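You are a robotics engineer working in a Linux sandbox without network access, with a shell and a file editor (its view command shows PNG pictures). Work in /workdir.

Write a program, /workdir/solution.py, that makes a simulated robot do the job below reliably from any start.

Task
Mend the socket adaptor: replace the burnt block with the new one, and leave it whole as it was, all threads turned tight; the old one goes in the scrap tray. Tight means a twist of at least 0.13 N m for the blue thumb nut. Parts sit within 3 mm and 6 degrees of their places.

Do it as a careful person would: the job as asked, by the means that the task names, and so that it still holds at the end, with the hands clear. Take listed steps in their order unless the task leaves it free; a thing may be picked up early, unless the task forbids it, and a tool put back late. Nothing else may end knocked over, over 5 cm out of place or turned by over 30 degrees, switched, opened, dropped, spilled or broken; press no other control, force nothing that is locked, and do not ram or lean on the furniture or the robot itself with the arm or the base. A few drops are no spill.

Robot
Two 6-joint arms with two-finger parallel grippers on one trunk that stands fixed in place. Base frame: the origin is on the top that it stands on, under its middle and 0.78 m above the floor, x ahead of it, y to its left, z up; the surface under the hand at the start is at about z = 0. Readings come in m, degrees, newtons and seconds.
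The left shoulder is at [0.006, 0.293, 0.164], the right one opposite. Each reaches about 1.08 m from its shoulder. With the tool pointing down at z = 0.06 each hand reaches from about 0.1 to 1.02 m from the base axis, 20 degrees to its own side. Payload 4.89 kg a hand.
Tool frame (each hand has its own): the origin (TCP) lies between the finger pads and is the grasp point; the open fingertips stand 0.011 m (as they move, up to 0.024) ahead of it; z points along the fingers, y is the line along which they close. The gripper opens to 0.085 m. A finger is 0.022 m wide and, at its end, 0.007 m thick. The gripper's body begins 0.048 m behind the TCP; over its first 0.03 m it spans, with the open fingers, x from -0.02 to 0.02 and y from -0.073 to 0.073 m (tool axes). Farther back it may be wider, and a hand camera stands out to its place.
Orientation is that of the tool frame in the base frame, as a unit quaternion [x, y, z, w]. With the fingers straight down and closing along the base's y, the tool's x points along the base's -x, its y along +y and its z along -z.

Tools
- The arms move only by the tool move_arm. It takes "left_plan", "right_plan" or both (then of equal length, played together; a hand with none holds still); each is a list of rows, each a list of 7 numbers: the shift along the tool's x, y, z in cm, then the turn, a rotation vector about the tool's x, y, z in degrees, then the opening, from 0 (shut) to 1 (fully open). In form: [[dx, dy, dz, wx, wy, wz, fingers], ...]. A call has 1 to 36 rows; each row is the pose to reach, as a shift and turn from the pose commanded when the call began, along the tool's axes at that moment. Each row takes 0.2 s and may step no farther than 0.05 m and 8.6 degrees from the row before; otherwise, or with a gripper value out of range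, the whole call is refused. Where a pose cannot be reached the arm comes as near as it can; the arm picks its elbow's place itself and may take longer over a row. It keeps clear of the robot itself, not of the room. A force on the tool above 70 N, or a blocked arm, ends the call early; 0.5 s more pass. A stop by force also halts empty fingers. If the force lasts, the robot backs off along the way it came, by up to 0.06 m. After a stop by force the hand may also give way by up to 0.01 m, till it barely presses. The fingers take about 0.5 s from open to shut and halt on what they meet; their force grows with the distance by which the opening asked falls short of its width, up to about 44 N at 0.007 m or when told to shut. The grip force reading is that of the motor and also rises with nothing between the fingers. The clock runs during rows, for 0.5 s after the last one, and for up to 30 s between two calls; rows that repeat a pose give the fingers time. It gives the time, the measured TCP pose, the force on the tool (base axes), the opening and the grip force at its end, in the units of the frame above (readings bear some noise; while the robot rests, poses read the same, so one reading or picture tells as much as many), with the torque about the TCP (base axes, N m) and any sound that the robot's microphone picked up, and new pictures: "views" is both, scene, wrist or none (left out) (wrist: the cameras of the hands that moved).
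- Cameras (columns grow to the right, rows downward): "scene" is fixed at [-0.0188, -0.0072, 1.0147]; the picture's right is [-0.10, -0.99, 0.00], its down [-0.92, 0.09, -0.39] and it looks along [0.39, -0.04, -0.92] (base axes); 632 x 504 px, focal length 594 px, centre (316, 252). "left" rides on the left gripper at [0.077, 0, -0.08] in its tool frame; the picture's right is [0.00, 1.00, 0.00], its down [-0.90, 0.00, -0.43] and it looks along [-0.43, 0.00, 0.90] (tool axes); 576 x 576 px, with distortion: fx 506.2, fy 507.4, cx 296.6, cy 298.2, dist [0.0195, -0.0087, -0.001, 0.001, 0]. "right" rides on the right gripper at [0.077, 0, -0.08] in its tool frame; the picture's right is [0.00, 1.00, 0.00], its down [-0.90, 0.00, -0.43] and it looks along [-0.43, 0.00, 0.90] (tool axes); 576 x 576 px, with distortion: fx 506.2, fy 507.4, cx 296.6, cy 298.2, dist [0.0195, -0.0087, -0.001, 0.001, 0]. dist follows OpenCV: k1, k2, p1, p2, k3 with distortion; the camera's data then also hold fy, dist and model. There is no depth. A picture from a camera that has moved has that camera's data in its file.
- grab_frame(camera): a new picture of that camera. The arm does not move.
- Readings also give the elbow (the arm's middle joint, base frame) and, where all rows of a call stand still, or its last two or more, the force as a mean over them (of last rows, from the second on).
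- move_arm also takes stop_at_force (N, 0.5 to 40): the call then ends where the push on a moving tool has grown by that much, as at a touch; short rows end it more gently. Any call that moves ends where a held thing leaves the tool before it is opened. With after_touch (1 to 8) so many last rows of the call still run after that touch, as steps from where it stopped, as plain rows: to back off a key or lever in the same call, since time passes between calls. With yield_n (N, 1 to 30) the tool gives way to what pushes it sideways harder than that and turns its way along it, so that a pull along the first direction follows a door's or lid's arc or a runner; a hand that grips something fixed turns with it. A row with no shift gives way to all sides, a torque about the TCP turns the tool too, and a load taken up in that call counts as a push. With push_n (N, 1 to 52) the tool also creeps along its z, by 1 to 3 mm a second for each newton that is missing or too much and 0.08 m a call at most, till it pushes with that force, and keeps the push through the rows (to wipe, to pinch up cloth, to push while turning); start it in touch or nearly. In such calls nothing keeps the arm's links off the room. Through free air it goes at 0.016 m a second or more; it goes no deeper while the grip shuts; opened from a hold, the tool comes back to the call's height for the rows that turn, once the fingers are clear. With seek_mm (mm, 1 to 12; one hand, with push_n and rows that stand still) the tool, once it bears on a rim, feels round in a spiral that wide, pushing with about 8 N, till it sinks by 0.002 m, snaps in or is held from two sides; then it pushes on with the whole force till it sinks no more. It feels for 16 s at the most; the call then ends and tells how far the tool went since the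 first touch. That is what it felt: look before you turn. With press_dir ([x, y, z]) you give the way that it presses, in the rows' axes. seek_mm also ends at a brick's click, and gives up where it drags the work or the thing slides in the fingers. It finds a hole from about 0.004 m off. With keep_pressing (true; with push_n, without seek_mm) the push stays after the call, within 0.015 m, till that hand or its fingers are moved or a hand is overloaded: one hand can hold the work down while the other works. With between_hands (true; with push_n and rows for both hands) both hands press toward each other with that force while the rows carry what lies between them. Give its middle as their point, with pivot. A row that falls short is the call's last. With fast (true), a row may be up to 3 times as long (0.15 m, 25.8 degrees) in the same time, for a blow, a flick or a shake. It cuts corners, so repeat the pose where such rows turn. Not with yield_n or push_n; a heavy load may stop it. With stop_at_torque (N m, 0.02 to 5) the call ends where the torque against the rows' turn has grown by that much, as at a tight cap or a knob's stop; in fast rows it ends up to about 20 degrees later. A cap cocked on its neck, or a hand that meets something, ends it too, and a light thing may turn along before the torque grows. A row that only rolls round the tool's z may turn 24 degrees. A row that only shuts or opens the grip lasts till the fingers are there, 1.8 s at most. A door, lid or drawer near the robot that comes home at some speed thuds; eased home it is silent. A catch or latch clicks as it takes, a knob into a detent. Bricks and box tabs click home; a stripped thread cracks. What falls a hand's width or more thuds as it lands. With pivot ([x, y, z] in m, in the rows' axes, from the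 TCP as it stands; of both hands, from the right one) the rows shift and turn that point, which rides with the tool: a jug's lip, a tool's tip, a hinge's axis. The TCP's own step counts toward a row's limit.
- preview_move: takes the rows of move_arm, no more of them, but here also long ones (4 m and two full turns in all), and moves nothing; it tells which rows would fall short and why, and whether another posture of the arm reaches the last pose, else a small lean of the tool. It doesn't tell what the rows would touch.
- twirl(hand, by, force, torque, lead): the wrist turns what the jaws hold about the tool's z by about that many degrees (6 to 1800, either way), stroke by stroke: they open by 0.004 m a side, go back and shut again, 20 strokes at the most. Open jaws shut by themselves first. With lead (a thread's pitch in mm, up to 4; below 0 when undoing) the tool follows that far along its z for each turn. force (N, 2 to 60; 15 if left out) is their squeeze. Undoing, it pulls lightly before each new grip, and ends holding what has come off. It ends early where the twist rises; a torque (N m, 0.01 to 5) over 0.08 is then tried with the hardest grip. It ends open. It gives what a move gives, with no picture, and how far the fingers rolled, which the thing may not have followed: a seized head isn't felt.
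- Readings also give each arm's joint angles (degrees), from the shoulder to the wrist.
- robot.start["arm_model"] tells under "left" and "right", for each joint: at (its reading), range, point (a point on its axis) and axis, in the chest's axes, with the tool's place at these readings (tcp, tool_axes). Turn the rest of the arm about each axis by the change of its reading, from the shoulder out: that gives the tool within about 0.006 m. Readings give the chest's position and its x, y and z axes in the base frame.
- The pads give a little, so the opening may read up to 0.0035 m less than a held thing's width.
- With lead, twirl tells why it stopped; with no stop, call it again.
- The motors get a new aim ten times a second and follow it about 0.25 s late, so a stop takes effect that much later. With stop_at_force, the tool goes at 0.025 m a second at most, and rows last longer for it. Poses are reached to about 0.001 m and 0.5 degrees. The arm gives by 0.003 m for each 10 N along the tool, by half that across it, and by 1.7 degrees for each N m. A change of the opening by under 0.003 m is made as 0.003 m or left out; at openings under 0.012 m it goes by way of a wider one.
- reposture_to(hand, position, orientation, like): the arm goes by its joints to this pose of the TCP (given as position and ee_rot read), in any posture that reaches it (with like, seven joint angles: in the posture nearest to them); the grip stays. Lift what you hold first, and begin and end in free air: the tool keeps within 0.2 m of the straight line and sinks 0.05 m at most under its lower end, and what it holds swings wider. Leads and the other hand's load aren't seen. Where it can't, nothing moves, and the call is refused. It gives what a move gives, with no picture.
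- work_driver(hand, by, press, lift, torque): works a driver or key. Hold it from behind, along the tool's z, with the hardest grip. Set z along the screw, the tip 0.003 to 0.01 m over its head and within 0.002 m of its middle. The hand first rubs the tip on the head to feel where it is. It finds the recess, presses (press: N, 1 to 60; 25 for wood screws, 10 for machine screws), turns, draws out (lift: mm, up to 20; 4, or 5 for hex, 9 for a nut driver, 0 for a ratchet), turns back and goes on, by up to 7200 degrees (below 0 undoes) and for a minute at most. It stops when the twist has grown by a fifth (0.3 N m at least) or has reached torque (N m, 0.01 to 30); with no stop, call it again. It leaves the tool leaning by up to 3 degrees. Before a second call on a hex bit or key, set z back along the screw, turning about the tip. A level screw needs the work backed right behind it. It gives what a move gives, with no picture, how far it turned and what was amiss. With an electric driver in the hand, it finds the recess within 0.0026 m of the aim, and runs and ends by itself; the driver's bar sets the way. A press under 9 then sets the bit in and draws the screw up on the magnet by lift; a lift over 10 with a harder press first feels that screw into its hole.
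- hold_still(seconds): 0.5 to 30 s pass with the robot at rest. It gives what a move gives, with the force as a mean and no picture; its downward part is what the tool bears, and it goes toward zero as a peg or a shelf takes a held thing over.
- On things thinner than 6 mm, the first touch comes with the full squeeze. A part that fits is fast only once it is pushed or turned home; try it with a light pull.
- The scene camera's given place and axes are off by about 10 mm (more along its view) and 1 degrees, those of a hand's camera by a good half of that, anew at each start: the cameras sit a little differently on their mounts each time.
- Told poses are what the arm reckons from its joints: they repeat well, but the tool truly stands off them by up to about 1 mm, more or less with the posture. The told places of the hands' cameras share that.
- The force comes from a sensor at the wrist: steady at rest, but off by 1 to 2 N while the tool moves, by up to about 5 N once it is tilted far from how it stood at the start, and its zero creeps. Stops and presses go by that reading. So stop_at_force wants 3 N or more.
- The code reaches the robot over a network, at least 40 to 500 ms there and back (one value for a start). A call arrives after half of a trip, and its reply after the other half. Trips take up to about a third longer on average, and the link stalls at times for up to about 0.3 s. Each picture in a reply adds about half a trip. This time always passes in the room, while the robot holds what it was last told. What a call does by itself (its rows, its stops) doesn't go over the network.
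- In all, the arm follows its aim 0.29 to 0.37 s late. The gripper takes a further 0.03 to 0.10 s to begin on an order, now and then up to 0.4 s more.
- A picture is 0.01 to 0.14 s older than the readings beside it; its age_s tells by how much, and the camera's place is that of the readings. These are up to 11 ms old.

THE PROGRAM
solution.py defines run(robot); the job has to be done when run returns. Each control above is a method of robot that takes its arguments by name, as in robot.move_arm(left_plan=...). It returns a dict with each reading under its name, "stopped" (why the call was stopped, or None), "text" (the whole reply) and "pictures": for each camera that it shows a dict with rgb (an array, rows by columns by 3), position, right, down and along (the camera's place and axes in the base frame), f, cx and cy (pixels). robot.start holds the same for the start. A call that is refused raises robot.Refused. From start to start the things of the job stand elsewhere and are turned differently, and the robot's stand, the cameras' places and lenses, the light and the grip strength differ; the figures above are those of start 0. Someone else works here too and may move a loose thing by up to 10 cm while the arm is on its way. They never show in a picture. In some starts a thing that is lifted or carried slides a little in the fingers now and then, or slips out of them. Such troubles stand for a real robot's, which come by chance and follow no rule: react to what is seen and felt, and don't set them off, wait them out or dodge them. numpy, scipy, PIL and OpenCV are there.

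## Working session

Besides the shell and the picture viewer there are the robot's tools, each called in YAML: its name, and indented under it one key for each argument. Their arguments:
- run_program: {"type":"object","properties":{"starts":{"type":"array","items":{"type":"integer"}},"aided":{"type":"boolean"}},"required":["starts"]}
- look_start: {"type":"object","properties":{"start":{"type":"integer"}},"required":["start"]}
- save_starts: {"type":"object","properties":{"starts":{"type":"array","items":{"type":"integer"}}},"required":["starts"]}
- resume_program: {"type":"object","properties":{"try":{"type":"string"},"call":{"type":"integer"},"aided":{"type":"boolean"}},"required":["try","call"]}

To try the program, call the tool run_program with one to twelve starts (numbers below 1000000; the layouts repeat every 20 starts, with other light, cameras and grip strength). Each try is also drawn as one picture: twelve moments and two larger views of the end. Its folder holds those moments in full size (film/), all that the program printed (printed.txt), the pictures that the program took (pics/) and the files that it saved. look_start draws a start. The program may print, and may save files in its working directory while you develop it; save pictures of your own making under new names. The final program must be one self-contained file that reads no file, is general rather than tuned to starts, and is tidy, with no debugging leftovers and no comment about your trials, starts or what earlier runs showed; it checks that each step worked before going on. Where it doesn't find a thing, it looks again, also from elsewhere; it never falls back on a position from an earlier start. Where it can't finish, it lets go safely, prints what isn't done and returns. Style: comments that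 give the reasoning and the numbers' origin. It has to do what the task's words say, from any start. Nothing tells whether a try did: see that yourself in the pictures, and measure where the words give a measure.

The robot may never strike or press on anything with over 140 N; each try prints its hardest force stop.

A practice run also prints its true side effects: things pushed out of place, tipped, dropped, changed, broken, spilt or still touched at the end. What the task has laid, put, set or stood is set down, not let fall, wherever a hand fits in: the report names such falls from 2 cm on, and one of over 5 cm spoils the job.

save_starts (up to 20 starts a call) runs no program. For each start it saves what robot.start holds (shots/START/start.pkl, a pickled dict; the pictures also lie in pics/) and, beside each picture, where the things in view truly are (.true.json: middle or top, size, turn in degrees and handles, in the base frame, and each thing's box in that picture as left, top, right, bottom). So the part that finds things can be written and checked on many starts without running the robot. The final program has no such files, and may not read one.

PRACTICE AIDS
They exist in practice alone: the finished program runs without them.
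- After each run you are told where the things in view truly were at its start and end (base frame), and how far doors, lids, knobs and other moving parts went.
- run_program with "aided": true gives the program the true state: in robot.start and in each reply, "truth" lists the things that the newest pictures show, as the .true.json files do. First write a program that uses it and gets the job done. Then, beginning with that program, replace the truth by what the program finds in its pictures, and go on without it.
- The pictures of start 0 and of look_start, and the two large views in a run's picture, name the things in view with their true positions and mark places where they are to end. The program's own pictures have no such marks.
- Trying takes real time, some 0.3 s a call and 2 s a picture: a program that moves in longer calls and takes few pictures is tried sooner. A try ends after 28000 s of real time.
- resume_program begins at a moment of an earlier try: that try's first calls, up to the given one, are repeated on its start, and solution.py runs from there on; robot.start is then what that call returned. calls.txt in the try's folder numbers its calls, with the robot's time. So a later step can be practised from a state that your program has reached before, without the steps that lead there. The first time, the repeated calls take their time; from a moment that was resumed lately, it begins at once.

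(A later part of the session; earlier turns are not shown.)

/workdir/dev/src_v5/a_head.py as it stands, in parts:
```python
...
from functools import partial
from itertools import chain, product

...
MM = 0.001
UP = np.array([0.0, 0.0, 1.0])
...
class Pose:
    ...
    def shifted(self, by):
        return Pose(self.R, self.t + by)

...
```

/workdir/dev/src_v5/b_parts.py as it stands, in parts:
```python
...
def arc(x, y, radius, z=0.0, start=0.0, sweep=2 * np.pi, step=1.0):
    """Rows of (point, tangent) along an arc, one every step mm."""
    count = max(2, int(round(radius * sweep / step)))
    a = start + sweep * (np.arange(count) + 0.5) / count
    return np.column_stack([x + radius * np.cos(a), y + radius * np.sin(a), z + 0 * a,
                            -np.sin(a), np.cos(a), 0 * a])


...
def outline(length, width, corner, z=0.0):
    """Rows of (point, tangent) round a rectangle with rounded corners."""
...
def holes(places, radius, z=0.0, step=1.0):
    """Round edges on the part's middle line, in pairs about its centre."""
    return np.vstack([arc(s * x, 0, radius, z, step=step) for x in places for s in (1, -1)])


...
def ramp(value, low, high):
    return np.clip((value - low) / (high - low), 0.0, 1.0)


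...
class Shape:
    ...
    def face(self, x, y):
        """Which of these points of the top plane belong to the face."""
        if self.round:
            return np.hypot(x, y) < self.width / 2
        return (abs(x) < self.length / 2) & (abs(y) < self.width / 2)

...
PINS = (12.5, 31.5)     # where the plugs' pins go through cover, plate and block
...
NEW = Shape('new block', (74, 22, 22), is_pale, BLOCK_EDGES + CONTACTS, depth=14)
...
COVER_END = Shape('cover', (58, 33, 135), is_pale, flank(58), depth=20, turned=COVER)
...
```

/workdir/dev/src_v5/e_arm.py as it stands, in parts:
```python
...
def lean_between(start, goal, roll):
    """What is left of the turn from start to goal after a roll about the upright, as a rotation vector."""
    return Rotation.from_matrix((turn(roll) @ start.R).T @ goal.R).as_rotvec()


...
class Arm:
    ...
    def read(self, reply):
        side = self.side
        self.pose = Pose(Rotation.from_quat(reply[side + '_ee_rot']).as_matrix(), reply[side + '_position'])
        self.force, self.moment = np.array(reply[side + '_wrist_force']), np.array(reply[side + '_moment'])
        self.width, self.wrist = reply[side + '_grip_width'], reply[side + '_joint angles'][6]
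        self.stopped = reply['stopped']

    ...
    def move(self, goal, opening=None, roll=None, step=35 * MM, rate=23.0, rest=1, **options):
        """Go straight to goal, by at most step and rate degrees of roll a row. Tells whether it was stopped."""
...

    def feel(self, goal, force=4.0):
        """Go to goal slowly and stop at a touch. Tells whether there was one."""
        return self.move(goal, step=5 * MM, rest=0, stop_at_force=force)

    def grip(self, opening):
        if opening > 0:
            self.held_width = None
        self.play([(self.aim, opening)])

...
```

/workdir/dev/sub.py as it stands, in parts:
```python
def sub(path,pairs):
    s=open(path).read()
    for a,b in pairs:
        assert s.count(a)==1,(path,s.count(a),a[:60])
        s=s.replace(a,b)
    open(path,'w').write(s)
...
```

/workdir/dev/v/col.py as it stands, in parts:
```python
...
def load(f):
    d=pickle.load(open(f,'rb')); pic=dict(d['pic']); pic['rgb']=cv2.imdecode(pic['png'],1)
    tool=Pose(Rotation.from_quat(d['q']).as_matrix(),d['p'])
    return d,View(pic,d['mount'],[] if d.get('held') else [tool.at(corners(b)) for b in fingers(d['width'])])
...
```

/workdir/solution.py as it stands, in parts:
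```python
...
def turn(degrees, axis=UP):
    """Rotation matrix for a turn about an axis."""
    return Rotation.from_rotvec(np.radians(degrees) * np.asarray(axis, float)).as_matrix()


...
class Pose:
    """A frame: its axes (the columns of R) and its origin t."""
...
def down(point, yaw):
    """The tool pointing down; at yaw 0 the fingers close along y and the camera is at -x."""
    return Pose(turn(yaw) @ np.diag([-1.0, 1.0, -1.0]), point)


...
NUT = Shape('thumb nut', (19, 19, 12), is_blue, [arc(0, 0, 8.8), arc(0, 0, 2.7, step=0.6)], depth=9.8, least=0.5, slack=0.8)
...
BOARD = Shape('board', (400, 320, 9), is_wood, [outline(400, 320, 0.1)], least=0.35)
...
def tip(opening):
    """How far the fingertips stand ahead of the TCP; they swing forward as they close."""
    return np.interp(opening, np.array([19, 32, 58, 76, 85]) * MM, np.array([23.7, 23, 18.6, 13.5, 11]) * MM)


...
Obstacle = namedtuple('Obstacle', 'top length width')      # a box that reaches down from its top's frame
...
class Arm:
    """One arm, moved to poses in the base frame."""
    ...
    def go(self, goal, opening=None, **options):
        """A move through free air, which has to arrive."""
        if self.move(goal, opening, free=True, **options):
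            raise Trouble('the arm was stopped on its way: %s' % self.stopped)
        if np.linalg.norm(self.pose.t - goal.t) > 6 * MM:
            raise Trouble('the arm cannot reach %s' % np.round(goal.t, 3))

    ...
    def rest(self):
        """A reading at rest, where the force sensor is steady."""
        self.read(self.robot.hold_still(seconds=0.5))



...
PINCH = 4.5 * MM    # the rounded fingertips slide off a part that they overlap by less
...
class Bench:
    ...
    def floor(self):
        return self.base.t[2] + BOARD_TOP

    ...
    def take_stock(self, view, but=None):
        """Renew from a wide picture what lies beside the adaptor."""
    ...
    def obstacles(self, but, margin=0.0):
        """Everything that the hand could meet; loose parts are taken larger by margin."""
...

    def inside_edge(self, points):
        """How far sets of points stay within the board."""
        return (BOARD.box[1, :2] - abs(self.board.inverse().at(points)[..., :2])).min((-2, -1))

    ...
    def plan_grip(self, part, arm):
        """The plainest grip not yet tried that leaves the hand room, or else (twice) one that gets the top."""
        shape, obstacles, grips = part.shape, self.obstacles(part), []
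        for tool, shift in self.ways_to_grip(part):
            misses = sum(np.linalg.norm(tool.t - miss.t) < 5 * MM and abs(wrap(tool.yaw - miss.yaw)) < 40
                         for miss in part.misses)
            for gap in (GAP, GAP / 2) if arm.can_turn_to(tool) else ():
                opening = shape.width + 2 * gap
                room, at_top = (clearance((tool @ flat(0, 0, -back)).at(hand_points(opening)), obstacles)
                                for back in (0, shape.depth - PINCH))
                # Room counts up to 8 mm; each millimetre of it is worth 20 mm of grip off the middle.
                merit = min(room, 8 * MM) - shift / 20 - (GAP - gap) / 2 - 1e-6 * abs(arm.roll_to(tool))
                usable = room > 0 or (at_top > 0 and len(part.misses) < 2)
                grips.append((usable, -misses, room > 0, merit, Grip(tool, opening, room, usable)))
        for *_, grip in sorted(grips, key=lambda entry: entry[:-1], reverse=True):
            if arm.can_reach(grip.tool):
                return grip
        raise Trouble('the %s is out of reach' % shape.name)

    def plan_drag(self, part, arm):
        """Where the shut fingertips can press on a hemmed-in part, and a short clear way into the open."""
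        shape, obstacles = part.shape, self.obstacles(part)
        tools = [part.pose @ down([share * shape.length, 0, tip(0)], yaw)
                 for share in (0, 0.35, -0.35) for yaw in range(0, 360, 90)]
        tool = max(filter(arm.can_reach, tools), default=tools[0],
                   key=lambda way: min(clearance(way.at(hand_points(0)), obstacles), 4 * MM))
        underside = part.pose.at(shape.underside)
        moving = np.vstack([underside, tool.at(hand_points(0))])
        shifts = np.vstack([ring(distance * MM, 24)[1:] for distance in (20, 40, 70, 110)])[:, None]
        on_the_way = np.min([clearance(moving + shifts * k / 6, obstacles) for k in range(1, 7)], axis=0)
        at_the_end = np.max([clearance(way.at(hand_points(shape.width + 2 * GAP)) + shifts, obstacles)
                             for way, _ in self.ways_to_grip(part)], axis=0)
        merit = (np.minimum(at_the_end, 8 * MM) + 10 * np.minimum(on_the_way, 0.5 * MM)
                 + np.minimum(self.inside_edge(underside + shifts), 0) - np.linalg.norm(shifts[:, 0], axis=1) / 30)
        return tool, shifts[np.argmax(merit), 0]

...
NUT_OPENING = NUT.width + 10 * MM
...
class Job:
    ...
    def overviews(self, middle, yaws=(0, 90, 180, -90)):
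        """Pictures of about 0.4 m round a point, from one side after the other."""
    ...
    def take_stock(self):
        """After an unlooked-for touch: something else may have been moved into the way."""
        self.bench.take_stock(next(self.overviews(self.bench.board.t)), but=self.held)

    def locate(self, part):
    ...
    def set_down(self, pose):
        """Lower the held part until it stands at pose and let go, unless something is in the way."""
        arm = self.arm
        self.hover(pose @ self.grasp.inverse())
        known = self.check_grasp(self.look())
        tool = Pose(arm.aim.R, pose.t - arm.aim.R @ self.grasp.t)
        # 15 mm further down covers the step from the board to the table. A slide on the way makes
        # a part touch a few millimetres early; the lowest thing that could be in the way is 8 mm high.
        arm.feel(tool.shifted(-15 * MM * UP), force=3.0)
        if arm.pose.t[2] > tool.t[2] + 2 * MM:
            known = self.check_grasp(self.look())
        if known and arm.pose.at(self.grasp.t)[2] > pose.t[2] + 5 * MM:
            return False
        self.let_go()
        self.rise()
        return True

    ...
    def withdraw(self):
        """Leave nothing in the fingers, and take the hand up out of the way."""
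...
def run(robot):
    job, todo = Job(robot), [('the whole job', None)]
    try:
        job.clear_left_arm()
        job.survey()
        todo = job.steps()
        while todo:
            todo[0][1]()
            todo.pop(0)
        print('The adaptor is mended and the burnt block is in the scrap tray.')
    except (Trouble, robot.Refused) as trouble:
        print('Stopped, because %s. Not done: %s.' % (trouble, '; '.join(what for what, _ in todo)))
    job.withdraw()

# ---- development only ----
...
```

```bash
cd /workdir && python3 - <<'E'
exec(open('/workdir/dev/sub.py').read())
sub('/workdir/src/e_arm.py',[('''    def feel(self, goal, force=4.0):
        """Go to goal slowly and stop at a touch. Tells whether there was one."""
        return self.move(goal, step=5 * MM, rest=0, stop_at_force=force)
''','''    def feel(self, goal, force=4.0, step=5 * MM):
        """Go to goal slowly, a step in 0.2 s, and stop at a touch. Tells whether there was one."""
        return self.move(goal, step=step, rest=0, stop_at_force=force)
''')])
sub(J,[('''        # 15 mm further down covers the step from the board to the table. A slide on the way makes
        # a part touch a few millimetres early; the lowest thing that could be in the way is 8 mm high.
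        arm.feel(tool.shifted(-15 * MM * UP), force=3.0)
        if arm.pose.t[2] > tool.t[2] + 2 * MM:
''','''        # The last stretch is slower, for a soft landing; 15 mm covers the step from the board to the table.
        if not arm.feel(tool.shifted(3 * MM * UP), force=3.0):
            arm.feel(tool.shifted(-15 * MM * UP), force=3.0, step=2 * MM)
        # A slide on the way makes a part touch a few millimetres early; the lowest thing that
        # could be in the way is 8 mm high.
        if arm.pose.t[2] > tool.t[2] + 2 * MM:
'''),
('''    def inside_edge(self, points):
''','''    def around(self, part):
        """The obstacles for taking a part. If it has fallen onto the table, the board is one of them."""
        fallen_off = part.pose.t[2] - part.shape.height < self.floor() - BOARD.height / 2
        return self.obstacles(part) + fallen_off * [Obstacle(self.board, BOARD.length, BOARD.width)]

    def inside_edge(self, points):
'''),
("shape, obstacles, grips = part.shape, self.obstacles(part), []","shape, obstacles, grips = part.shape, self.around(part), []"),
('''        shape, obstacles = part.shape, self.obstacles(part)
        tools =''','''        shape, obstacles = part.shape, self.around(part)
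        tools ='''),
('''        """After an unlooked-for touch: something else may have been moved into the way."""
        self.bench.take_stock(next(self.overviews(self.bench.board.t)), but=self.held)
''','''        """Look over the whole board: something may have been moved."""
        for view in islice(self.overviews(self.bench.board.t), 1):
            self.bench.take_stock(view, but=self.held)
'''),
])
sub(J,[("fallen_off * [Obstacle(self.board, BOARD.length, BOARD.width)]","([Obstacle(self.board, BOARD.length, BOARD.width)] if fallen_off else [])")])
sub('/workdir/src/a_head.py',[("import chain, product","import chain, islice, product")])
E
./build.sh final && awk 'length>120 {print FILENAME": "FNR": "length}' solution.py; python3 -m pyflakes solution.py 2>&1 | head; grep -n "open(\|pickle\|truth\|os\.\|start [0-9]" solution.py
```

```text
1546 solution.py
solution.py: 226: 124
solution.py: 238: 122
solution.py: 240: 121
solution.py: 244: 129
solution.py: 326: 123
solution.py: 529: 121
solution.py: 620: 121
solution.py: 1163: 121
python3.13: No module named pyflakes
```

```bash
cd /workdir && awk 'length>120 {print FNR": "$0}' solution.py; python3 - <<'E'
import ast,re,collections
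src=open('/workdir/solution.py').read(); t=ast.parse(src)
names=collections.Counter(re.findall(r'[A-Za-z_]\w*',re.sub(r'#.*|""".*?"""','',src)))
for n in ast.walk(t):
    if isinstance(n,(ast.FunctionDef,ast.ClassDef)) and names[n.name]<2: print('unused def',n.name)
    if isinstance(n,ast.alias) and names[(n.asname or n.name).split('.')[-1]]<2: print('unused import',n.name)
for n in t.body:
    if isinstance(n,ast.Assign):
        for x in ast.walk(n.targets[0]):
            if isinstance(x,ast.Name) and names[x.id]<2: print('unused const',x.id)
for f in ast.walk(t):
    if isinstance(f,ast.FunctionDef):
        st={x.id for x in ast.walk(f) if isinstance(x,ast.Name) and isinstance(x.ctx,ast.Store)}|{a.arg for a in f.args.args}
        ld={x.id for x in ast.walk(f) if isinstance(x,ast.Name) and isinstance(x.ctx,ast.Load)}
        if st-ld-{'_','self'}: print(f.name,'unused local',st-ld-{'_','self'})
E
```

```text
226: NUT = Shape('thumb nut', (19, 19, 12), is_blue, [arc(0, 0, 8.8), arc(0, 0, 2.7, step=0.6)], depth=9.8, least=0.5, slack=0.8)
238: COVER_BACK = Shape('cover', (135, 58, 33), is_pale, [outline(135, 58, 6), outline(129, 52, 3), holes(PINS, 2.5, z=-20.7)],
240: NEW_SIDE = Shape('new block', (74, 22, 22), is_pale, [outline(73.8, 21.8, 0.5, z=-0.3)], depth=14, least=0.8, turned=NEW)
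244: NUT_BACK = Shape('thumb nut', (19, 19, 12), is_blue, [arc(0, 0, 8.8), arc(0, 0, 3.85, step=0.6), arc(0, 0, 2.7, -1.1, step=0.6)],
326:         glare = [ramp(profile[rows, np.clip(best + 2 + k, 0, profile.shape[1] - 1)].max(1), 225.0, 250.0) for k in (-4, 4)]
529:     return [Pose(turn(roll * s) @ start.R @ Rotation.from_rotvec(lean * s).as_matrix(), start.t + s * (goal.t - start.t))
620:         distance, leaning = np.linalg.norm(goal.t - start.t), np.degrees(np.linalg.norm(lean_between(start, goal, roll)))
1163:             if np.linalg.norm(arm.pose.t - grip.tool.t) > (part.shape.depth - PINCH + MM if grip.room < 0 else 2.5 * MM):
unused def run
unused def __matmul__
seen_from unused local {'eye'}
```

```bash
cd /workdir && python3 - <<'E'
exec(open('/workdir/dev/sub.py').read())
sub('/workdir/src/b_parts.py',[
("arc(0, 0, 2.7, step=0.6)], depth=9.8, least=0.5, slack=0.8)","arc(0, 0, 2.7, step=0.6)],\n            depth=9.8, least=0.5, slack=0.8)"),
("""is_pale, [outline(135, 58, 6), outline(129, 52, 3), holes(PINS, 2.5, z=-20.7)],
                   depth=20, turned=COVER_END)""","""is_pale,
                   [outline(135, 58, 6), outline(129, 52, 3), holes(PINS, 2.5, z=-20.7)], depth=20, turned=COVER_END)"""),
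("[outline(73.8, 21.8, 0.5, z=-0.3)], depth=14, least=0.8, turned=NEW)","[outline(73.8, 21.8, 0.5, z=-0.3)],\n                 depth=14, least=0.8, turned=NEW)"),
("is_blue, [arc(0, 0, 8.8), arc(0, 0, 3.85,","is_blue,\n                 [arc(0, 0, 8.8), arc(0, 0, 3.85,"),
])
sub('/workdir/src/c_vision.py',[
("""        glare = [ramp(profile[rows, np.clip(best + 2 + k, 0, profile.shape[1] - 1)].max(1), 225.0, 250.0) for k in (-4, 4)]
""","""        # Two pixels to either side of the edge, a colour near 255 marks an overexposed face.
        sides = (profile[rows, np.clip(best + 2 + k, 0, profile.shape[1] - 1)] for k in (-4, 4))
        glare = [ramp(side.max(1), 225.0, 250.0) for side in sides]
""")])
sub('/workdir/src/e_arm.py',[
("""    return [Pose(turn(roll * s) @ start.R @ Rotation.from_rotvec(lean * s).as_matrix(), start.t + s * (goal.t - start.t))
            for s in np.arange(1, count + 1) / count]""","""    return [Pose(turn(roll * s) @ start.R @ Rotation.from_rotvec(lean * s).as_matrix(),
                 start.t + s * (goal.t - start.t)) for s in np.arange(1, count + 1) / count]"""),
("""        distance, leaning = np.linalg.norm(goal.t - start.t), np.degrees(np.linalg.norm(lean_between(start, goal, roll)))
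""","""        distance = np.linalg.norm(goal.t - start.t)
        leaning = np.degrees(np.linalg.norm(lean_between(start, goal, roll)))
""")])
sub(J,[("""            if np.linalg.norm(arm.pose.t - grip.tool.t) > (part.shape.depth - PINCH + MM if grip.room < 0 else 2.5 * MM):
""","""            allowed = part.shape.depth - PINCH + MM if grip.room < 0 else 2.5 * MM
            if np.linalg.norm(arm.pose.t - grip.tool.t) > allowed:
"""),
("""    except (Trouble, robot.Refused) as trouble:
        print('Stopped, because %s. Not done: %s.' % (trouble, '; '.join(what for what, _ in todo)))
    job.withdraw()""","""    except (Trouble, robot.Refused) as trouble:
        print('Stopped, because %s. Not done: %s.' % (trouble, '; '.join(what for what, _ in todo)))
    finally:
        job.withdraw()""")])
E
./build.sh final && awk 'length>120' solution.py | wc -l && cp -r src dev/src_v6 && cp solution.py dev/final_v6.py && md5sum solution.py
```

```text
1554 solution.py
0
85fe07ad9d253f9711ab7e84a026f165  solution.py
```

run_program:
  starts: [1000,1004,1008,1013,1015,1016,1017,1018,1019,1025]

```text
start 1000: the program ran to its end; ended at 641 s after 354 calls; force stops 0; side effects: none; picture: runs/030_start1000/film.png
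truly, at the start (base frame, m): new block middle [0.265, -0.195, 0.02], turned -90.0 degrees; socket adaptor cover middle [0.285, -0.01, 0.079], turned -90.0 degrees; blue thumb nut middle [0.285, 0.046, 0.102], turned -90.0 degrees; blue thumb nut middle [0.285, -0.066, 0.102], turned -90.0 degrees; scrap tray top [0.37, -0.195, 0.013], turned -90.0 degrees; spray head middle [0.574, -0.465, 0.111], turned 152.0 degrees; spray nozzle middle [0.618, -0.488, 0.199], turned to 90.0 degrees (shut 0.0, open 90.0); purple spray bottle middle [0.571, -0.464, 0.081], turned 152.0 degrees; heat dial middle [0.624, -0.264, 0.101], turned to 0.0 degrees (shut 0.0, open 270.0); leaflet middle [0.58, 0.1, 0.133], turned -90.0 degrees; red iron middle [0.642, -0.221, 0.129], turned 150.0 degrees; scrap tray middle [0.37, -0.195, 0.023], turned -90.0 degrees; folded blue jersey middle [0.355, -0.698, 0.093], turned -91.0 degrees; iron cord middle [0.805, 0.017, 0.079]; folded white shirt middle [0.362, -0.695, 0.05], turned -88.0 degrees; socket adaptor base middle [0.285, -0.01, 0.06], turned -90.0 degrees
truly, at the end (base frame, m): red guard plate middle [0.285, -0.011, 0.079], turned -91.0 degrees; socket adaptor cover middle [0.285, -0.011, 0.079], turned -90.0 degrees; blue thumb nut middle [0.286, 0.046, 0.102], turned -154.0 degrees; blue thumb nut middle [0.284, -0.066, 0.102], turned 93.0 degrees; burnt block middle [0.368, -0.199, 0.024], turned -90.0 degrees; scrap tray top [0.37, -0.195, 0.013], turned -90.0 degrees; socket adaptor base middle [0.285, -0.01, 0.06], turned -91.0 degrees; socket repair board middle [0.295, -0.07, 0.028], turned -90.0 degrees; scrap tray middle [0.37, -0.195, 0.023], turned -90.0 degrees
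truly, parts that move: spray nozzle turns from 0 (shut) to 90 (open) degrees: 90 at the start, 90 to 90 on the way, 90 at the end; heat dial turns from 0 (shut) to 270 (open) degrees: 0 at the start, 0 to 0 on the way, 0 at the end
A nut was tightened with 0.24 N m.
A nut was tightened with 0.24 N m.
The adaptor is mended and the burnt block is in the scrap tray.

start 1004: the program ran to its end; ended at 750 s after 357 calls; force stops 0; side effects: none; picture: runs/030_start1004/film.png
truly, at the start (base frame, m): new block middle [0.315, -0.095, 0.02], turned -90.0 degrees; socket adaptor cover middle [0.335, 0.09, 0.079], turned -90.0 degrees; blue thumb nut middle [0.335, 0.146, 0.102], turned -90.0 degrees; blue thumb nut middle [0.335, 0.034, 0.102], turned -90.0 degrees; scrap tray top [0.42, -0.095, 0.013], turned -90.0 degrees; spray head middle [0.624, -0.365, 0.111], turned 152.0 degrees; heat dial middle [0.674, -0.163, 0.101], turned to 0.0 degrees (shut 0.0, open 270.0); red iron middle [0.692, -0.121, 0.129], turned 150.0 degrees; spray trigger middle [0.657, -0.383, 0.162], turned to -0.0 degrees (shut 0.0, open 20.0); leaflet middle [0.63, 0.2, 0.133], turned -90.0 degrees; purple spray bottle middle [0.621, -0.363, 0.081], turned 152.0 degrees; scrap tray middle [0.42, -0.095, 0.023], turned -90.0 degrees; socket repair board middle [0.345, 0.03, 0.028], turned -90.0 degrees; socket adaptor base middle [0.335, 0.09, 0.06], turned -90.0 degrees
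truly, at the end (base frame, m): red guard plate middle [0.335, 0.09, 0.079], turned -90.0 degrees; socket adaptor cover middle [0.334, 0.09, 0.079], turned -90.0 degrees; blue thumb nut middle [0.335, 0.146, 0.102], turned -40.0 degrees; blue thumb nut middle [0.334, 0.034, 0.102], turned 96.0 degrees; burnt block middle [0.422, -0.084, 0.024], turned -90.0 degrees; scrap tray top [0.42, -0.095, 0.013], turned -90.0 degrees; socket adaptor base middle [0.335, 0.09, 0.06], turned -91.0 degrees; socket repair board middle [0.345, 0.03, 0.028], turned -90.0 degrees; scrap tray middle [0.42, -0.095, 0.023], turned -90.0 degrees
truly, parts that move: heat dial turns from 0 (shut) to 270 (open) degrees: 0 at the start, 0 to 0 on the way, 0 at the end; spray trigger turns from 0 (shut) to 20 (open) degrees: -0 at the start, -0 to -0 on the way, -0 at the end
A nut was tightened with 0.27 N m.
A nut was tightened with 0.25 N m.
The adaptor is mended and the burnt block is in the scrap tray.

start 1008: the program ran to its end; ended at 753 s after 360 calls; force stops 0; side effects: none; picture: runs/030_start1008/film.png
truly, at the start (base frame, m): new block middle [0.315, -0.195, 0.02], turned -90.0 degrees; socket adaptor cover middle [0.335, -0.01, 0.079], turned -90.0 degrees; blue thumb nut middle [0.335, 0.046, 0.102], turned -90.0 degrees; blue thumb nut middle [0.335, -0.066, 0.102], turned -90.0 degrees; scrap tray top [0.42, -0.195, 0.013], turned -90.0 degrees; leaflet middle [0.63, 0.1, 0.133], turned -90.0 degrees; spray head middle [0.624, -0.465, 0.111], turned 152.0 degrees; heat dial middle [0.674, -0.263, 0.101], turned to 0.0 degrees (shut 0.0, open 270.0); red iron middle [0.692, -0.221, 0.129], turned 150.0 degrees; scrap tray middle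 [0.42, -0.195, 0.023], turned -90.0 degrees; purple spray bottle middle [0.621, -0.463, 0.081], turned 152.0 degrees; socket adaptor base middle [0.335, -0.01, 0.06], turned -90.0 degrees; socket repair board middle [0.345, -0.07, 0.028], turned -90.0 degrees; iron cord middle [0.855, 0.018, 0.079]
truly, at the end (base frame, m): red guard plate middle [0.334, -0.009, 0.079], turned -90.0 degrees; socket adaptor cover middle [0.335, -0.009, 0.079], turned -90.0 degrees; blue thumb nut middle [0.335, 0.046, 0.102], turned -18.0 degrees; blue thumb nut middle [0.334, -0.066, 0.102], turned 110.0 degrees; burnt block middle [0.421, -0.193, 0.024], turned -90.0 degrees; scrap tray top [0.42, -0.195, 0.013], turned -90.0 degrees; socket adaptor base middle [0.335, -0.01, 0.06], turned -90.0 degrees; socket repair board middle [0.345, -0.07, 0.028], turned -90.0 degrees; scrap tray middle [0.42, -0.195, 0.023], turned -90.0 degrees
truly, parts that move: heat dial turns from 0 (shut) to 270 (open) degrees: 0 at the start, 0 to 0 on the way, 0 at the end
A nut was tightened with 0.24 N m.
A nut was tightened with 0.27 N m.
The adaptor is mended and the burnt block is in the scrap tray.

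start 1013: the program ran to its end; ended at 696 s after 359 calls; force stops 0; side effects: none; picture: runs/030_start1013/film.png
truly, at the start (base frame, m): new block middle [0.315, -0.045, 0.02], turned -90.0 degrees; socket adaptor cover middle [0.335, 0.14, 0.079], turned -90.0 degrees; blue thumb nut middle [0.335, 0.196, 0.102], turned -90.0 degrees; blue thumb nut middle [0.335, 0.084, 0.102], turned -90.0 degrees; scrap tray top [0.42, -0.045, 0.013], turned -90.0 degrees; leaflet middle [0.63, 0.25, 0.133], turned -90.0 degrees; spray head middle [0.624, -0.315, 0.111], turned 152.0 degrees; heat dial middle [0.674, -0.113, 0.101], turned to 0.0 degrees (shut 0.0, open 270.0); red iron middle [0.692, -0.071, 0.129], turned 150.0 degrees; scrap tray middle [0.42, -0.045, 0.023], turned -90.0 degrees; spray trigger middle [0.657, -0.333, 0.162], turned to -0.0 degrees (shut 0.0, open 20.0); purple spray bottle middle [0.621, -0.313, 0.081], turned 152.0 degrees; socket adaptor base middle [0.335, 0.14, 0.06], turned -90.0 degrees; socket repair board middle [0.345, 0.08, 0.028], turned -90.0 degrees
truly, at the end (base frame, m): red guard plate middle [0.335, 0.14, 0.079], turned -90.0 degrees; socket adaptor cover middle [0.335, 0.14, 0.079], turned -90.0 degrees; blue thumb nut middle [0.336, 0.196, 0.102], turned -47.0 degrees; blue thumb nut middle [0.334, 0.084, 0.102], turned 100.0 degrees; burnt block middle [0.419, -0.042, 0.024], turned -89.0 degrees; scrap tray top [0.42, -0.045, 0.013], turned -90.0 degrees; socket adaptor base middle [0.335, 0.14, 0.06], turned -91.0 degrees; socket repair board middle [0.345, 0.08, 0.028], turned -90.0 degrees; scrap tray middle [0.42, -0.045, 0.023], turned -90.0 degrees
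truly, parts that move: heat dial turns from 0 (shut) to 270 (open) degrees: 0 at the start, 0 to 0 on the way, 0 at the end; spray trigger turns from 0 (shut) to 20 (open) degrees: -0 at the start, -0 to -0 on the way, -0 at the end; right brass key turns from -60 (shut) to 60 (open) degrees: -60 at the start, -60 to -60 on the way, -60 at the end
A nut was tightened with 0.24 N m.
A nut was tightened with 0.23 N m.
The adaptor is mended and the burnt block is in the scrap tray.

start 1015: the program ran to its end; ended at 747 s after 359 calls; force stops 0; side effects: none; picture: runs/030_start1015/film.png
truly, at the start (base frame, m): new block middle [0.315, -0.145, 0.02], turned -90.0 degrees; socket adaptor cover middle [0.335, 0.04, 0.079], turned -90.0 degrees; blue thumb nut middle [0.335, 0.096, 0.102], turned -90.0 degrees; blue thumb nut middle [0.335, -0.016, 0.102], turned -90.0 degrees; scrap tray top [0.42, -0.145, 0.013], turned -90.0 degrees; heat dial middle [0.674, -0.214, 0.101], turned to 0.0 degrees (shut 0.0, open 270.0); spray head middle [0.624, -0.415, 0.111], turned 152.0 degrees; red iron middle [0.692, -0.171, 0.129], turned 150.0 degrees; leaflet middle [0.63, 0.15, 0.133], turned -90.0 degrees; purple spray bottle middle [0.621, -0.414, 0.081], turned 152.0 degrees; scrap tray middle [0.42, -0.145, 0.023], turned -90.0 degrees; socket adaptor base middle [0.335, 0.04, 0.06], turned -90.0 degrees; socket repair board middle [0.345, -0.02, 0.028], turned -90.0 degrees; iron cord middle [0.855, 0.067, 0.079]
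truly, at the end (base frame, m): red guard plate middle [0.336, 0.04, 0.079], turned -91.0 degrees; socket adaptor cover middle [0.336, 0.04, 0.079], turned -91.0 degrees; blue thumb nut middle [0.336, 0.096, 0.102], turned -109.0 degrees; blue thumb nut middle [0.335, -0.016, 0.102], turned -15.0 degrees; burnt block middle [0.421, -0.14, 0.024], turned -90.0 degrees; scrap tray top [0.42, -0.145, 0.013], turned -90.0 degrees; socket adaptor base middle [0.335, 0.04, 0.06], turned -91.0 degrees; socket repair board middle [0.345, -0.02, 0.028], turned -90.0 degrees; scrap tray middle [0.42, -0.145, 0.023], turned -90.0 degrees
truly, parts that move: heat dial turns from 0 (shut) to 270 (open) degrees: 0 at the start, 0 to 0 on the way, 0 at the end
A nut was tightened with 0.24 N m.
A nut was tightened with 0.23 N m.
The adaptor is mended and the burnt block is in the scrap tray.

start 1016: the program ran to its end; ended at 755 s after 352 calls; force stops 0; side effects: none; picture: runs/030_start1016/film.png
truly, at the start (base frame, m): new block middle [0.315, -0.145, 0.02], turned -90.0 degrees; socket adaptor cover middle [0.335, 0.04, 0.079], turned -90.0 degrees; blue thumb nut middle [0.335, 0.096, 0.102], turned -90.0 degrees; blue thumb nut middle [0.335, -0.016, 0.102], turned -90.0 degrees; scrap tray top [0.42, -0.145, 0.013], turned -90.0 degrees; spray head middle [0.624, -0.415, 0.111], turned 152.0 degrees; spray nozzle middle [0.668, -0.438, 0.199], turned to 90.0 degrees (shut 0.0, open 90.0); spray trigger middle [0.657, -0.433, 0.162], turned to -0.0 degrees (shut 0.0, open 20.0); heat dial middle [0.674, -0.214, 0.101], turned to 0.0 degrees (shut 0.0, open 270.0); red iron middle [0.692, -0.171, 0.129], turned 150.0 degrees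; purple spray bottle middle [0.621, -0.414, 0.081], turned 152.0 degrees; leaflet middle [0.63, 0.15, 0.133], turned -90.0 degrees; scrap tray middle [0.42, -0.145, 0.023], turned -90.0 degrees; socket adaptor base middle [0.335, 0.04, 0.06], turned -90.0 degrees; socket repair board middle [0.345, -0.02, 0.028], turned -90.0 degrees
truly, at the end (base frame, m): red guard plate middle [0.335, 0.039, 0.079], turned -90.0 degrees; socket adaptor cover middle [0.334, 0.039, 0.079], turned -90.0 degrees; blue thumb nut middle [0.335, 0.096, 0.102], turned -15.0 degrees; blue thumb nut middle [0.335, -0.016, 0.102], turned 93.0 degrees; burnt block middle [0.421, -0.145, 0.024], turned -90.0 degrees; scrap tray top [0.42, -0.145, 0.013], turned -90.0 degrees; socket adaptor base middle [0.335, 0.04, 0.06], turned -90.0 degrees; socket repair board middle [0.345, -0.02, 0.028], turned -90.0 degrees; scrap tray middle [0.42, -0.145, 0.023], turned -90.0 degrees
truly, parts that move: spray nozzle turns from 0 (shut) to 90 (open) degrees: 90 at the start, 90 to 90 on the way, 90 at the end; spray trigger turns from 0 (shut) to 20 (open) degrees: -0 at the start, -0 to -0 on the way, -0 at the end; heat dial turns from 0 (shut) to 270 (open) degrees: 0 at the start, 0 to 0 on the way, 0 at the end
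A nut was tightened with 0.26 N m.
A nut was tightened with 0.29 N m.
The adaptor is mended and the burnt block is in the scrap tray.

start 1017: the program ran to its end; ended at 661 s after 357 calls; force stops 0; side effects: none; picture: runs/030_start1017/film.png
truly, at the start (base frame, m): new block middle [0.315, -0.045, 0.02], turned -90.0 degrees; socket adaptor cover middle [0.335, 0.14, 0.079], turned -90.0 degrees; blue thumb nut middle [0.335, 0.196, 0.102], turned -90.0 degrees; blue thumb nut middle [0.335, 0.084, 0.102], turned -90.0 degrees; scrap tray top [0.42, -0.045, 0.013], turned -90.0 degrees; scrap tray middle [0.42, -0.045, 0.023], turned -90.0 degrees; heat dial middle [0.674, -0.114, 0.101], turned to 0.0 degrees (shut 0.0, open 270.0); red iron middle [0.692, -0.071, 0.129], turned 150.0 degrees; socket adaptor base middle [0.335, 0.14, 0.06], turned -90.0 degrees; leaflet middle [0.63, 0.25, 0.133], turned -90.0 degrees; socket repair board middle [0.345, 0.08, 0.028], turned -90.0 degrees; spray head middle [0.624, -0.315, 0.111], turned 152.0 degrees; spray trigger middle [0.657, -0.333, 0.162], turned to -0.0 degrees (shut 0.0, open 20.0); purple spray bottle middle [0.621, -0.314, 0.081], turned 152.0 degrees
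truly, at the end (base frame, m): red guard plate middle [0.335, 0.14, 0.079], turned -90.0 degrees; socket adaptor cover middle [0.335, 0.14, 0.079], turned -90.0 degrees; blue thumb nut middle [0.336, 0.195, 0.102], turned 61.0 degrees; blue thumb nut middle [0.334, 0.083, 0.102], turned 98.0 degrees; burnt block middle [0.42, -0.037, 0.024], turned -90.0 degrees; scrap tray top [0.42, -0.045, 0.013], turned -90.0 degrees; socket adaptor base middle [0.335, 0.139, 0.06], turned -91.0 degrees; socket repair board middle [0.345, 0.08, 0.028], turned -90.0 degrees; scrap tray middle [0.42, -0.045, 0.023], turned -90.0 degrees
truly, parts that move: heat dial turns from 0 (shut) to 270 (open) degrees: 0 at the start, 0 to 0 on the way, 0 at the end; spray trigger turns from 0 (shut) to 20 (open) degrees: -0 at the start, -0 to -0 on the way, -0 at the end
A nut was tightened with 0.25 N m.
A nut was tightened with 0.25 N m.
The adaptor is mended and the burnt block is in the scrap tray.

start 1018: the program ran to its end; ended at 767 s after 356 calls; force stops 0; side effects: none; picture: runs/030_start1018/film.png
truly, at the start (base frame, m): new block middle [0.315, -0.145, 0.02], turned -90.0 degrees; socket adaptor cover middle [0.335, 0.04, 0.079], turned -90.0 degrees; blue thumb nut middle [0.335, 0.096, 0.102], turned -90.0 degrees; blue thumb nut middle [0.335, -0.016, 0.102], turned -90.0 degrees; scrap tray top [0.42, -0.145, 0.013], turned -90.0 degrees; heat dial middle [0.674, -0.213, 0.101], turned to 0.0 degrees (shut 0.0, open 270.0); red iron middle [0.692, -0.171, 0.129], turned 150.0 degrees; leaflet middle [0.63, 0.15, 0.133], turned -90.0 degrees; scrap tray middle [0.42, -0.145, 0.023], turned -90.0 degrees; purple spray bottle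 middle [0.621, -0.413, 0.081], turned 152.0 degrees; socket repair board middle [0.345, -0.02, 0.028], turned -90.0 degrees; socket adaptor base middle [0.335, 0.04, 0.06], turned -90.0 degrees; iron plug middle [0.935, 0.242, 0.085], turned -81.0 degrees; iron cord middle [0.855, 0.068, 0.079]; hanging socket middle [0.915, 0.245, 0.044], turned -81.0 degrees
truly, at the end (base frame, m): red guard plate middle [0.335, 0.04, 0.079], turned -91.0 degrees; socket adaptor cover middle [0.335, 0.041, 0.079], turned -90.0 degrees; blue thumb nut middle [0.335, 0.096, 0.102], turned -14.0 degrees; blue thumb nut middle [0.334, -0.016, 0.102], turned 77.0 degrees; burnt block middle [0.422, -0.136, 0.024], turned -90.0 degrees; scrap tray top [0.42, -0.145, 0.013], turned -90.0 degrees; socket adaptor base middle [0.335, 0.04, 0.06], turned -91.0 degrees; socket repair board middle [0.345, -0.02, 0.028], turned -90.0 degrees; scrap tray middle [0.42, -0.145, 0.023], turned -90.0 degrees
truly, parts that move: heat dial turns from 0 (shut) to 270 (open) degrees: 0 at the start, 0 to 0 on the way, 0 at the end; left brass key turns from -60 (shut) to 60 (open) degrees: -60 at the start, -60 to -60 on the way, -60 at the end; right brass key turns from -60 (shut) to 60 (open) degrees: -60 at the start, -60 to -60 on the way, -60 at the end
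A nut was tightened with 0.25 N m.
A nut was tightened with 0.23 N m.
The adaptor is mended and the burnt block is in the scrap tray.

start 1019: the program ran to its end; ended at 842 s after 381 calls; force stops 0; side effects: none; picture: runs/030_start1019/film.png
truly, at the start (base frame, m): new block middle [0.315, -0.145, 0.02], turned -90.0 degrees; socket adaptor cover middle [0.335, 0.04, 0.079], turned -90.0 degrees; blue thumb nut middle [0.335, 0.096, 0.102], turned -90.0 degrees; blue thumb nut middle [0.335, -0.016, 0.102], turned -90.0 degrees; scrap tray top [0.42, -0.145, 0.013], turned -90.0 degrees; leaflet middle [0.63, 0.15, 0.133], turned -90.0 degrees; heat dial middle [0.674, -0.213, 0.101], turned to 0.0 degrees (shut 0.0, open 270.0); spray head middle [0.624, -0.415, 0.111], turned 152.0 degrees; red iron middle [0.692, -0.171, 0.129], turned 150.0 degrees; scrap tray middle [0.42, -0.145, 0.023], turned -90.0 degrees; socket adaptor base middle [0.335, 0.04, 0.06], turned -90.0 degrees; purple spray bottle middle [0.621, -0.413, 0.081], turned 152.0 degrees; socket repair board middle [0.345, -0.02, 0.028], turned -90.0 degrees; iron cord middle [0.855, 0.068, 0.079]
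truly, at the end (base frame, m): red guard plate middle [0.335, 0.04, 0.079], turned -90.0 degrees; socket adaptor cover middle [0.335, 0.04, 0.079], turned -90.0 degrees; blue thumb nut middle [0.336, 0.095, 0.102], turned -2.0 degrees; blue thumb nut middle [0.335, -0.017, 0.102], turned 42.0 degrees; burnt block middle [0.421, -0.139, 0.024], turned -90.0 degrees; scrap tray top [0.42, -0.145, 0.013], turned -90.0 degrees; socket adaptor base middle [0.335, 0.039, 0.06], turned -91.0 degrees; socket repair board middle [0.345, -0.02, 0.028], turned -90.0 degrees; scrap tray middle [0.42, -0.145, 0.023], turned -90.0 degrees
truly, parts that move: heat dial turns from 0 (shut) to 270 (open) degrees: 0 at the start, 0 to 0 on the way, 0 at the end; left brass key turns from -60 (shut) to 60 (open) degrees: -60 at the start, -60 to -60 on the way, -60 at the end; right brass key turns from -60 (shut) to 60 (open) degrees: -60 at the start, -60 to -60 on the way, -60 at the end
The guard plate slipped out of the fingers.
A nut was tightened with 0.23 N m.
A nut was tightened with 0.27 N m.
The adaptor is mended and the burnt block is in the scrap tray.

start 1025: the program ran to its end; ended at 714 s after 377 calls; force stops 0; side effects: none; picture: runs/030_start1025/film.png
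truly, at the start (base frame, m): new block middle [0.315, -0.095, 0.02], turned -90.0 degrees; socket adaptor cover middle [0.335, 0.09, 0.079], turned -90.0 degrees; blue thumb nut middle [0.335, 0.146, 0.102], turned -90.0 degrees; blue thumb nut middle [0.335, 0.034, 0.102], turned -90.0 degrees; scrap tray top [0.42, -0.095, 0.013], turned -90.0 degrees; leaflet middle [0.63, 0.2, 0.133], turned -90.0 degrees; heat dial middle [0.674, -0.164, 0.101], turned to 0.0 degrees (shut 0.0, open 270.0); scrap tray middle [0.42, -0.095, 0.023], turned -90.0 degrees; spray head middle [0.624, -0.365, 0.111], turned 152.0 degrees; socket adaptor base middle [0.335, 0.09, 0.06], turned -90.0 degrees; red iron middle [0.692, -0.121, 0.129], turned 150.0 degrees; socket repair board middle [0.345, 0.03, 0.028], turned -90.0 degrees
truly, at the end (base frame, m): red guard plate middle [0.335, 0.09, 0.079], turned -91.0 degrees; socket adaptor cover middle [0.335, 0.091, 0.079], turned -92.0 degrees; blue thumb nut middle [0.336, 0.146, 0.102], turned -29.0 degrees; blue thumb nut middle [0.334, 0.034, 0.102], turned 100.0 degrees; burnt block middle [0.419, -0.093, 0.024], turned -90.0 degrees; scrap tray top [0.42, -0.095, 0.013], turned -90.0 degrees; socket adaptor base middle [0.335, 0.09, 0.06], turned -91.0 degrees; socket repair board middle [0.345, 0.03, 0.028], turned -90.0 degrees; scrap tray middle [0.42, -0.095, 0.023], turned -90.0 degrees
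truly, parts that move: heat dial turns from 0 (shut) to 270 (open) degrees: 0 at the start, 0 to 0 on the way, 0 at the end; left brass key turns from -60 (shut) to 60 (open) degrees: -60 at the start, -60 to -60 on the way, -60 at the end; right brass key turns from -60 (shut) to 60 (open) degrees: -60 at the start, -60 to -60 on the way, -60 at the end
The cover slipped out of the fingers.
A nut was tightened with 0.23 N m.
A nut was tightened with 0.23 N m.
The adaptor is mended and the burnt block is in the scrap tray.
```

```bash
cd /workdir && ls runs/030_start1025 runs/030_start1025/film | head -30; ls runs/030_start1025/pics | head -8; ls runs/030_start1025/pics | wc -l; tail -4 runs/030_start1025/calls.txt; tail -2 runs/030_start1013/calls.txt; ls runs/030_start1025/pics | grep -v json | tr '\n' ' '
```

```text
runs/030_start1025:
calls.txt
film
film.png
pics
printed.txt
solution.py

runs/030_start1025/film:
00_0s.png
01_38s.png
02_62s.png
03_94s.png
04_118s.png
05_173s.png
06_216s.png
07_313s.png
08_389s.png
09_541s.png
10_633s.png
11_714s.png
000_left.json
000_left.png
000_right.json
000_right.png
000_scene.json
000_scene.png
006_right.json
006_right.png
122
374 709.2 s preview_move
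375 711.9 s move_arm
376 714.1 s move_arm
377 714.3 s grab_frame
358 695.5 s move_arm
359 695.8 s grab_frame
000_left.png 000_right.png 000_scene.png 006_right.png 010_right.png 013_right.png 018_right.png 022_right.png 024_right.png 035_right.png 037_right.png 042_right.png 091_right.png 100_right.png 102_right.png 106_right.png 149_right.png 157_right.png 161_right.png 166_right.png 172_right.png 176_right.png 182_right.png 190_right.png 194_right.png 199_right.png 207_right.png 211_right.png 217_right.png 219_right.png 225_right.png 229_right.png 232_right.png 236_right.png 241_right.png 244_right.png 248_right.png 252_right.png 259_right.png 262_right.png 266_right.png 271_right.png 277_right.png 280_right.png 285_right.png 289_right.png 295_right.png 298_right.png 300_right.png 305_right.png 310_right.png 314_right.png 316_right.png 362_right.png 364_right.png 368_right.png 373_right.png 378_right.png 380_right.png 424_right.png 428_right.png 
```

```bash
cd /workdir && cat > dev/sheet_end.py <<'E'
import sys,glob,json,numpy as np,cv2
cols=[]
for r in sorted(glob.glob('/workdir/runs/%s_*'%sys.argv[1])):
    fs=sorted(glob.glob(r+'/pics/*_right.png')); P=[np.array(json.load(open(f[:-4]+'.json'))['position']) for f in fs]
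    side=[f for f,p in zip(fs,P) if np.linalg.norm(p-P[-2])<0.004]
    ims=[cv2.resize(cv2.imread(f)[150:420,68:528],(230,135),interpolation=cv2.INTER_AREA) for f in (side[1],side[2],side[-1])]
    cv2.putText(ims[0],r.split('start')[-1]+' (%d)'%len(side),(3,14),0,0.5,(0,255,255),1); cols.append(np.hstack(ims))
if len(cols)%2: cols.append(0*cols[0])
h=len(cols)//2
cv2.imwrite('/workdir/dev/end_%s.png'%sys.argv[1],np.hstack([np.vstack(cols[:h]),np.vstack(cols[h:])]))
E
python3 dev/sheet_end.py 030
```

```text
(no output)
```

View /workdir/dev/end_030.png

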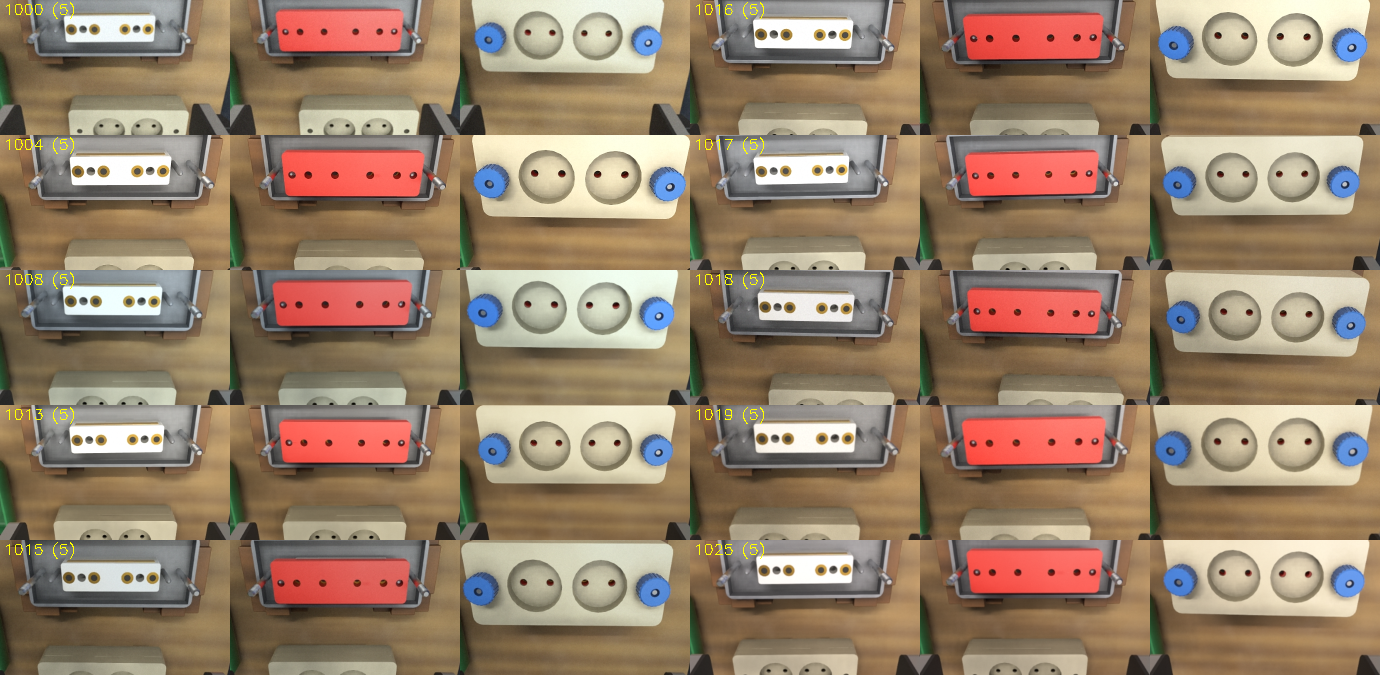

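```bash
cd /workdir && ls shots | head -3 && cat > dev/exp_twist.py <<'E'

# ---- independent twist probe (development only) ----
import pickle as _pk, glob as _gl
def run(robot):
    first=_pk.load(open(sorted(_gl.glob('/workdir/shots/*/start.pkl'))[0],'rb')) if 'arm_model' not in robot.start else {}
    class R:
        start={**first,**robot.start,**robot.hold_still(seconds=0.5)}
        def __getattr__(s,n): return getattr(robot,n)
    arm=Arm(R(),'right')
    def nuts(): return [t for t in robot.grab_frame(camera='right')['truth'] if 'thumb nut' in t['name'] and 'centre' in t]
    for c in [np.array(t['centre']) for t in nuts()]:
        yaw=lambda: min(nuts(),key=lambda t:np.linalg.norm(t['centre']-c))['yaw']
        tool=down(c+(NUT.height/2+tip(NUT.width)-NUT.depth)*UP,45)
        arm.go(tool.shifted(0.06*UP),NUT_OPENING); arm.feel(tool)
        print('nut',c,'yaw',yaw())
        for sign,goal,steps in ((-1,0.135,20),(-1,0.18,25),(1,9,16)):
            arm.rest(); zero=arm.moment[2]; arm.grip(0.0); tw=[]
            for _ in range(steps):
                arm.move(down(arm.aim.t,arm.aim.yaw+sign*(2 if sign<0 else 3)),rest=2); tw.append(round(float(-sign*(arm.moment[2]-zero)),2))
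                if tw[-1]>=goal: break
            arm.grip(NUT_OPENING); print('  ','tighter' if sign<0 else 'looser',tw,'-> yaw',yaw())
        arm.go(arm.aim.shifted(0.06*UP))
E
cp dev/final_v6.py solution.py && cat dev/exp_twist.py >> solution.py && python3 -m py_compile solution.py
```

```text
0
1
10
```

resume_program:
  try: "030_start1025"
  call: 376
  aided: true

```text
start 1025: the program ran to its end; ended at 817 s after 77 calls; force stops 0; side effects: none; picture: runs/031_start1025/film.png
truly, at the start (base frame, m): new block middle [0.315, -0.095, 0.02], turned -90.0 degrees; socket adaptor cover middle [0.335, 0.09, 0.079], turned -90.0 degrees; blue thumb nut middle [0.335, 0.146, 0.102], turned -90.0 degrees; blue thumb nut middle [0.335, 0.034, 0.102], turned -90.0 degrees; scrap tray top [0.42, -0.095, 0.013], turned -90.0 degrees; leaflet middle [0.63, 0.2, 0.133], turned -90.0 degrees; heat dial middle [0.674, -0.164, 0.101], turned to 0.0 degrees (shut 0.0, open 270.0); scrap tray middle [0.42, -0.095, 0.023], turned -90.0 degrees; spray head middle [0.624, -0.365, 0.111], turned 152.0 degrees; socket adaptor base middle [0.335, 0.09, 0.06], turned -90.0 degrees; red iron middle [0.692, -0.121, 0.129], turned 150.0 degrees; socket repair board middle [0.345, 0.03, 0.028], turned -90.0 degrees
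truly, at the end (base frame, m): red guard plate middle [0.334, 0.091, 0.079], turned -90.0 degrees; socket adaptor cover middle [0.334, 0.092, 0.08], turned -91.0 degrees; blue thumb nut middle [0.334, 0.147, 0.102], turned 17.0 degrees; blue thumb nut middle [0.334, 0.035, 0.102], turned 146.0 degrees; burnt block middle [0.419, -0.093, 0.024], turned -90.0 degrees; scrap tray top [0.42, -0.095, 0.013], turned -90.0 degrees; socket adaptor base middle [0.334, 0.091, 0.06], turned -90.0 degrees; socket repair board middle [0.345, 0.03, 0.028], turned -90.0 degrees; scrap tray middle [0.42, -0.095, 0.023], turned -90.0 degrees; leaflet middle [0.63, 0.2, 0.133], turned -90.0 degrees; heat dial middle [0.674, -0.164, 0.101], turned to 0.0 degrees (shut 0.0, open 270.0); red iron middle [0.692, -0.121, 0.129], turned 150.0 degrees
truly, parts that move: heat dial turns from 0 (shut) to 270 (open) degrees: 0 at the start, 0 to 0 on the way, 0 at the end; left brass key turns from -60 (shut) to 60 (open) degrees: -60 at the start, -60 to -60 on the way, -60 at the end; right brass key turns from -60 (shut) to 60 (open) degrees: -60 at the start, -60 to -60 on the way, -60 at the end
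nut [0.336 0.146 0.102] yaw -29.0
   tighter [0.04, 0.12, 0.22] -> yaw -29.0
   tighter [0.24] -> yaw -31.0
   looser [0.22, 0.2, 0.14, 0.11, 0.09, 0.08, 0.03, 0.03, 0.04, 0.02, 0.01, 0.02, 0.04, 0.03, 0.02, 0.02] -> yaw 17.0
nut [0.334 0.034 0.102] yaw 100.0
   tighter [0.15] -> yaw 99.0
   tighter [0.12, 0.1, 0.07, 0.06, 0.15, 0.21] -> yaw 98.0
   looser [0.21, 0.13, 0.11, 0.07, 0.09, 0.07, 0.03, 0.01, 0.03, -0.0, -0.0, 0.02, -0.01, -0.0, 0.01, -0.01] -> yaw 146.0
```

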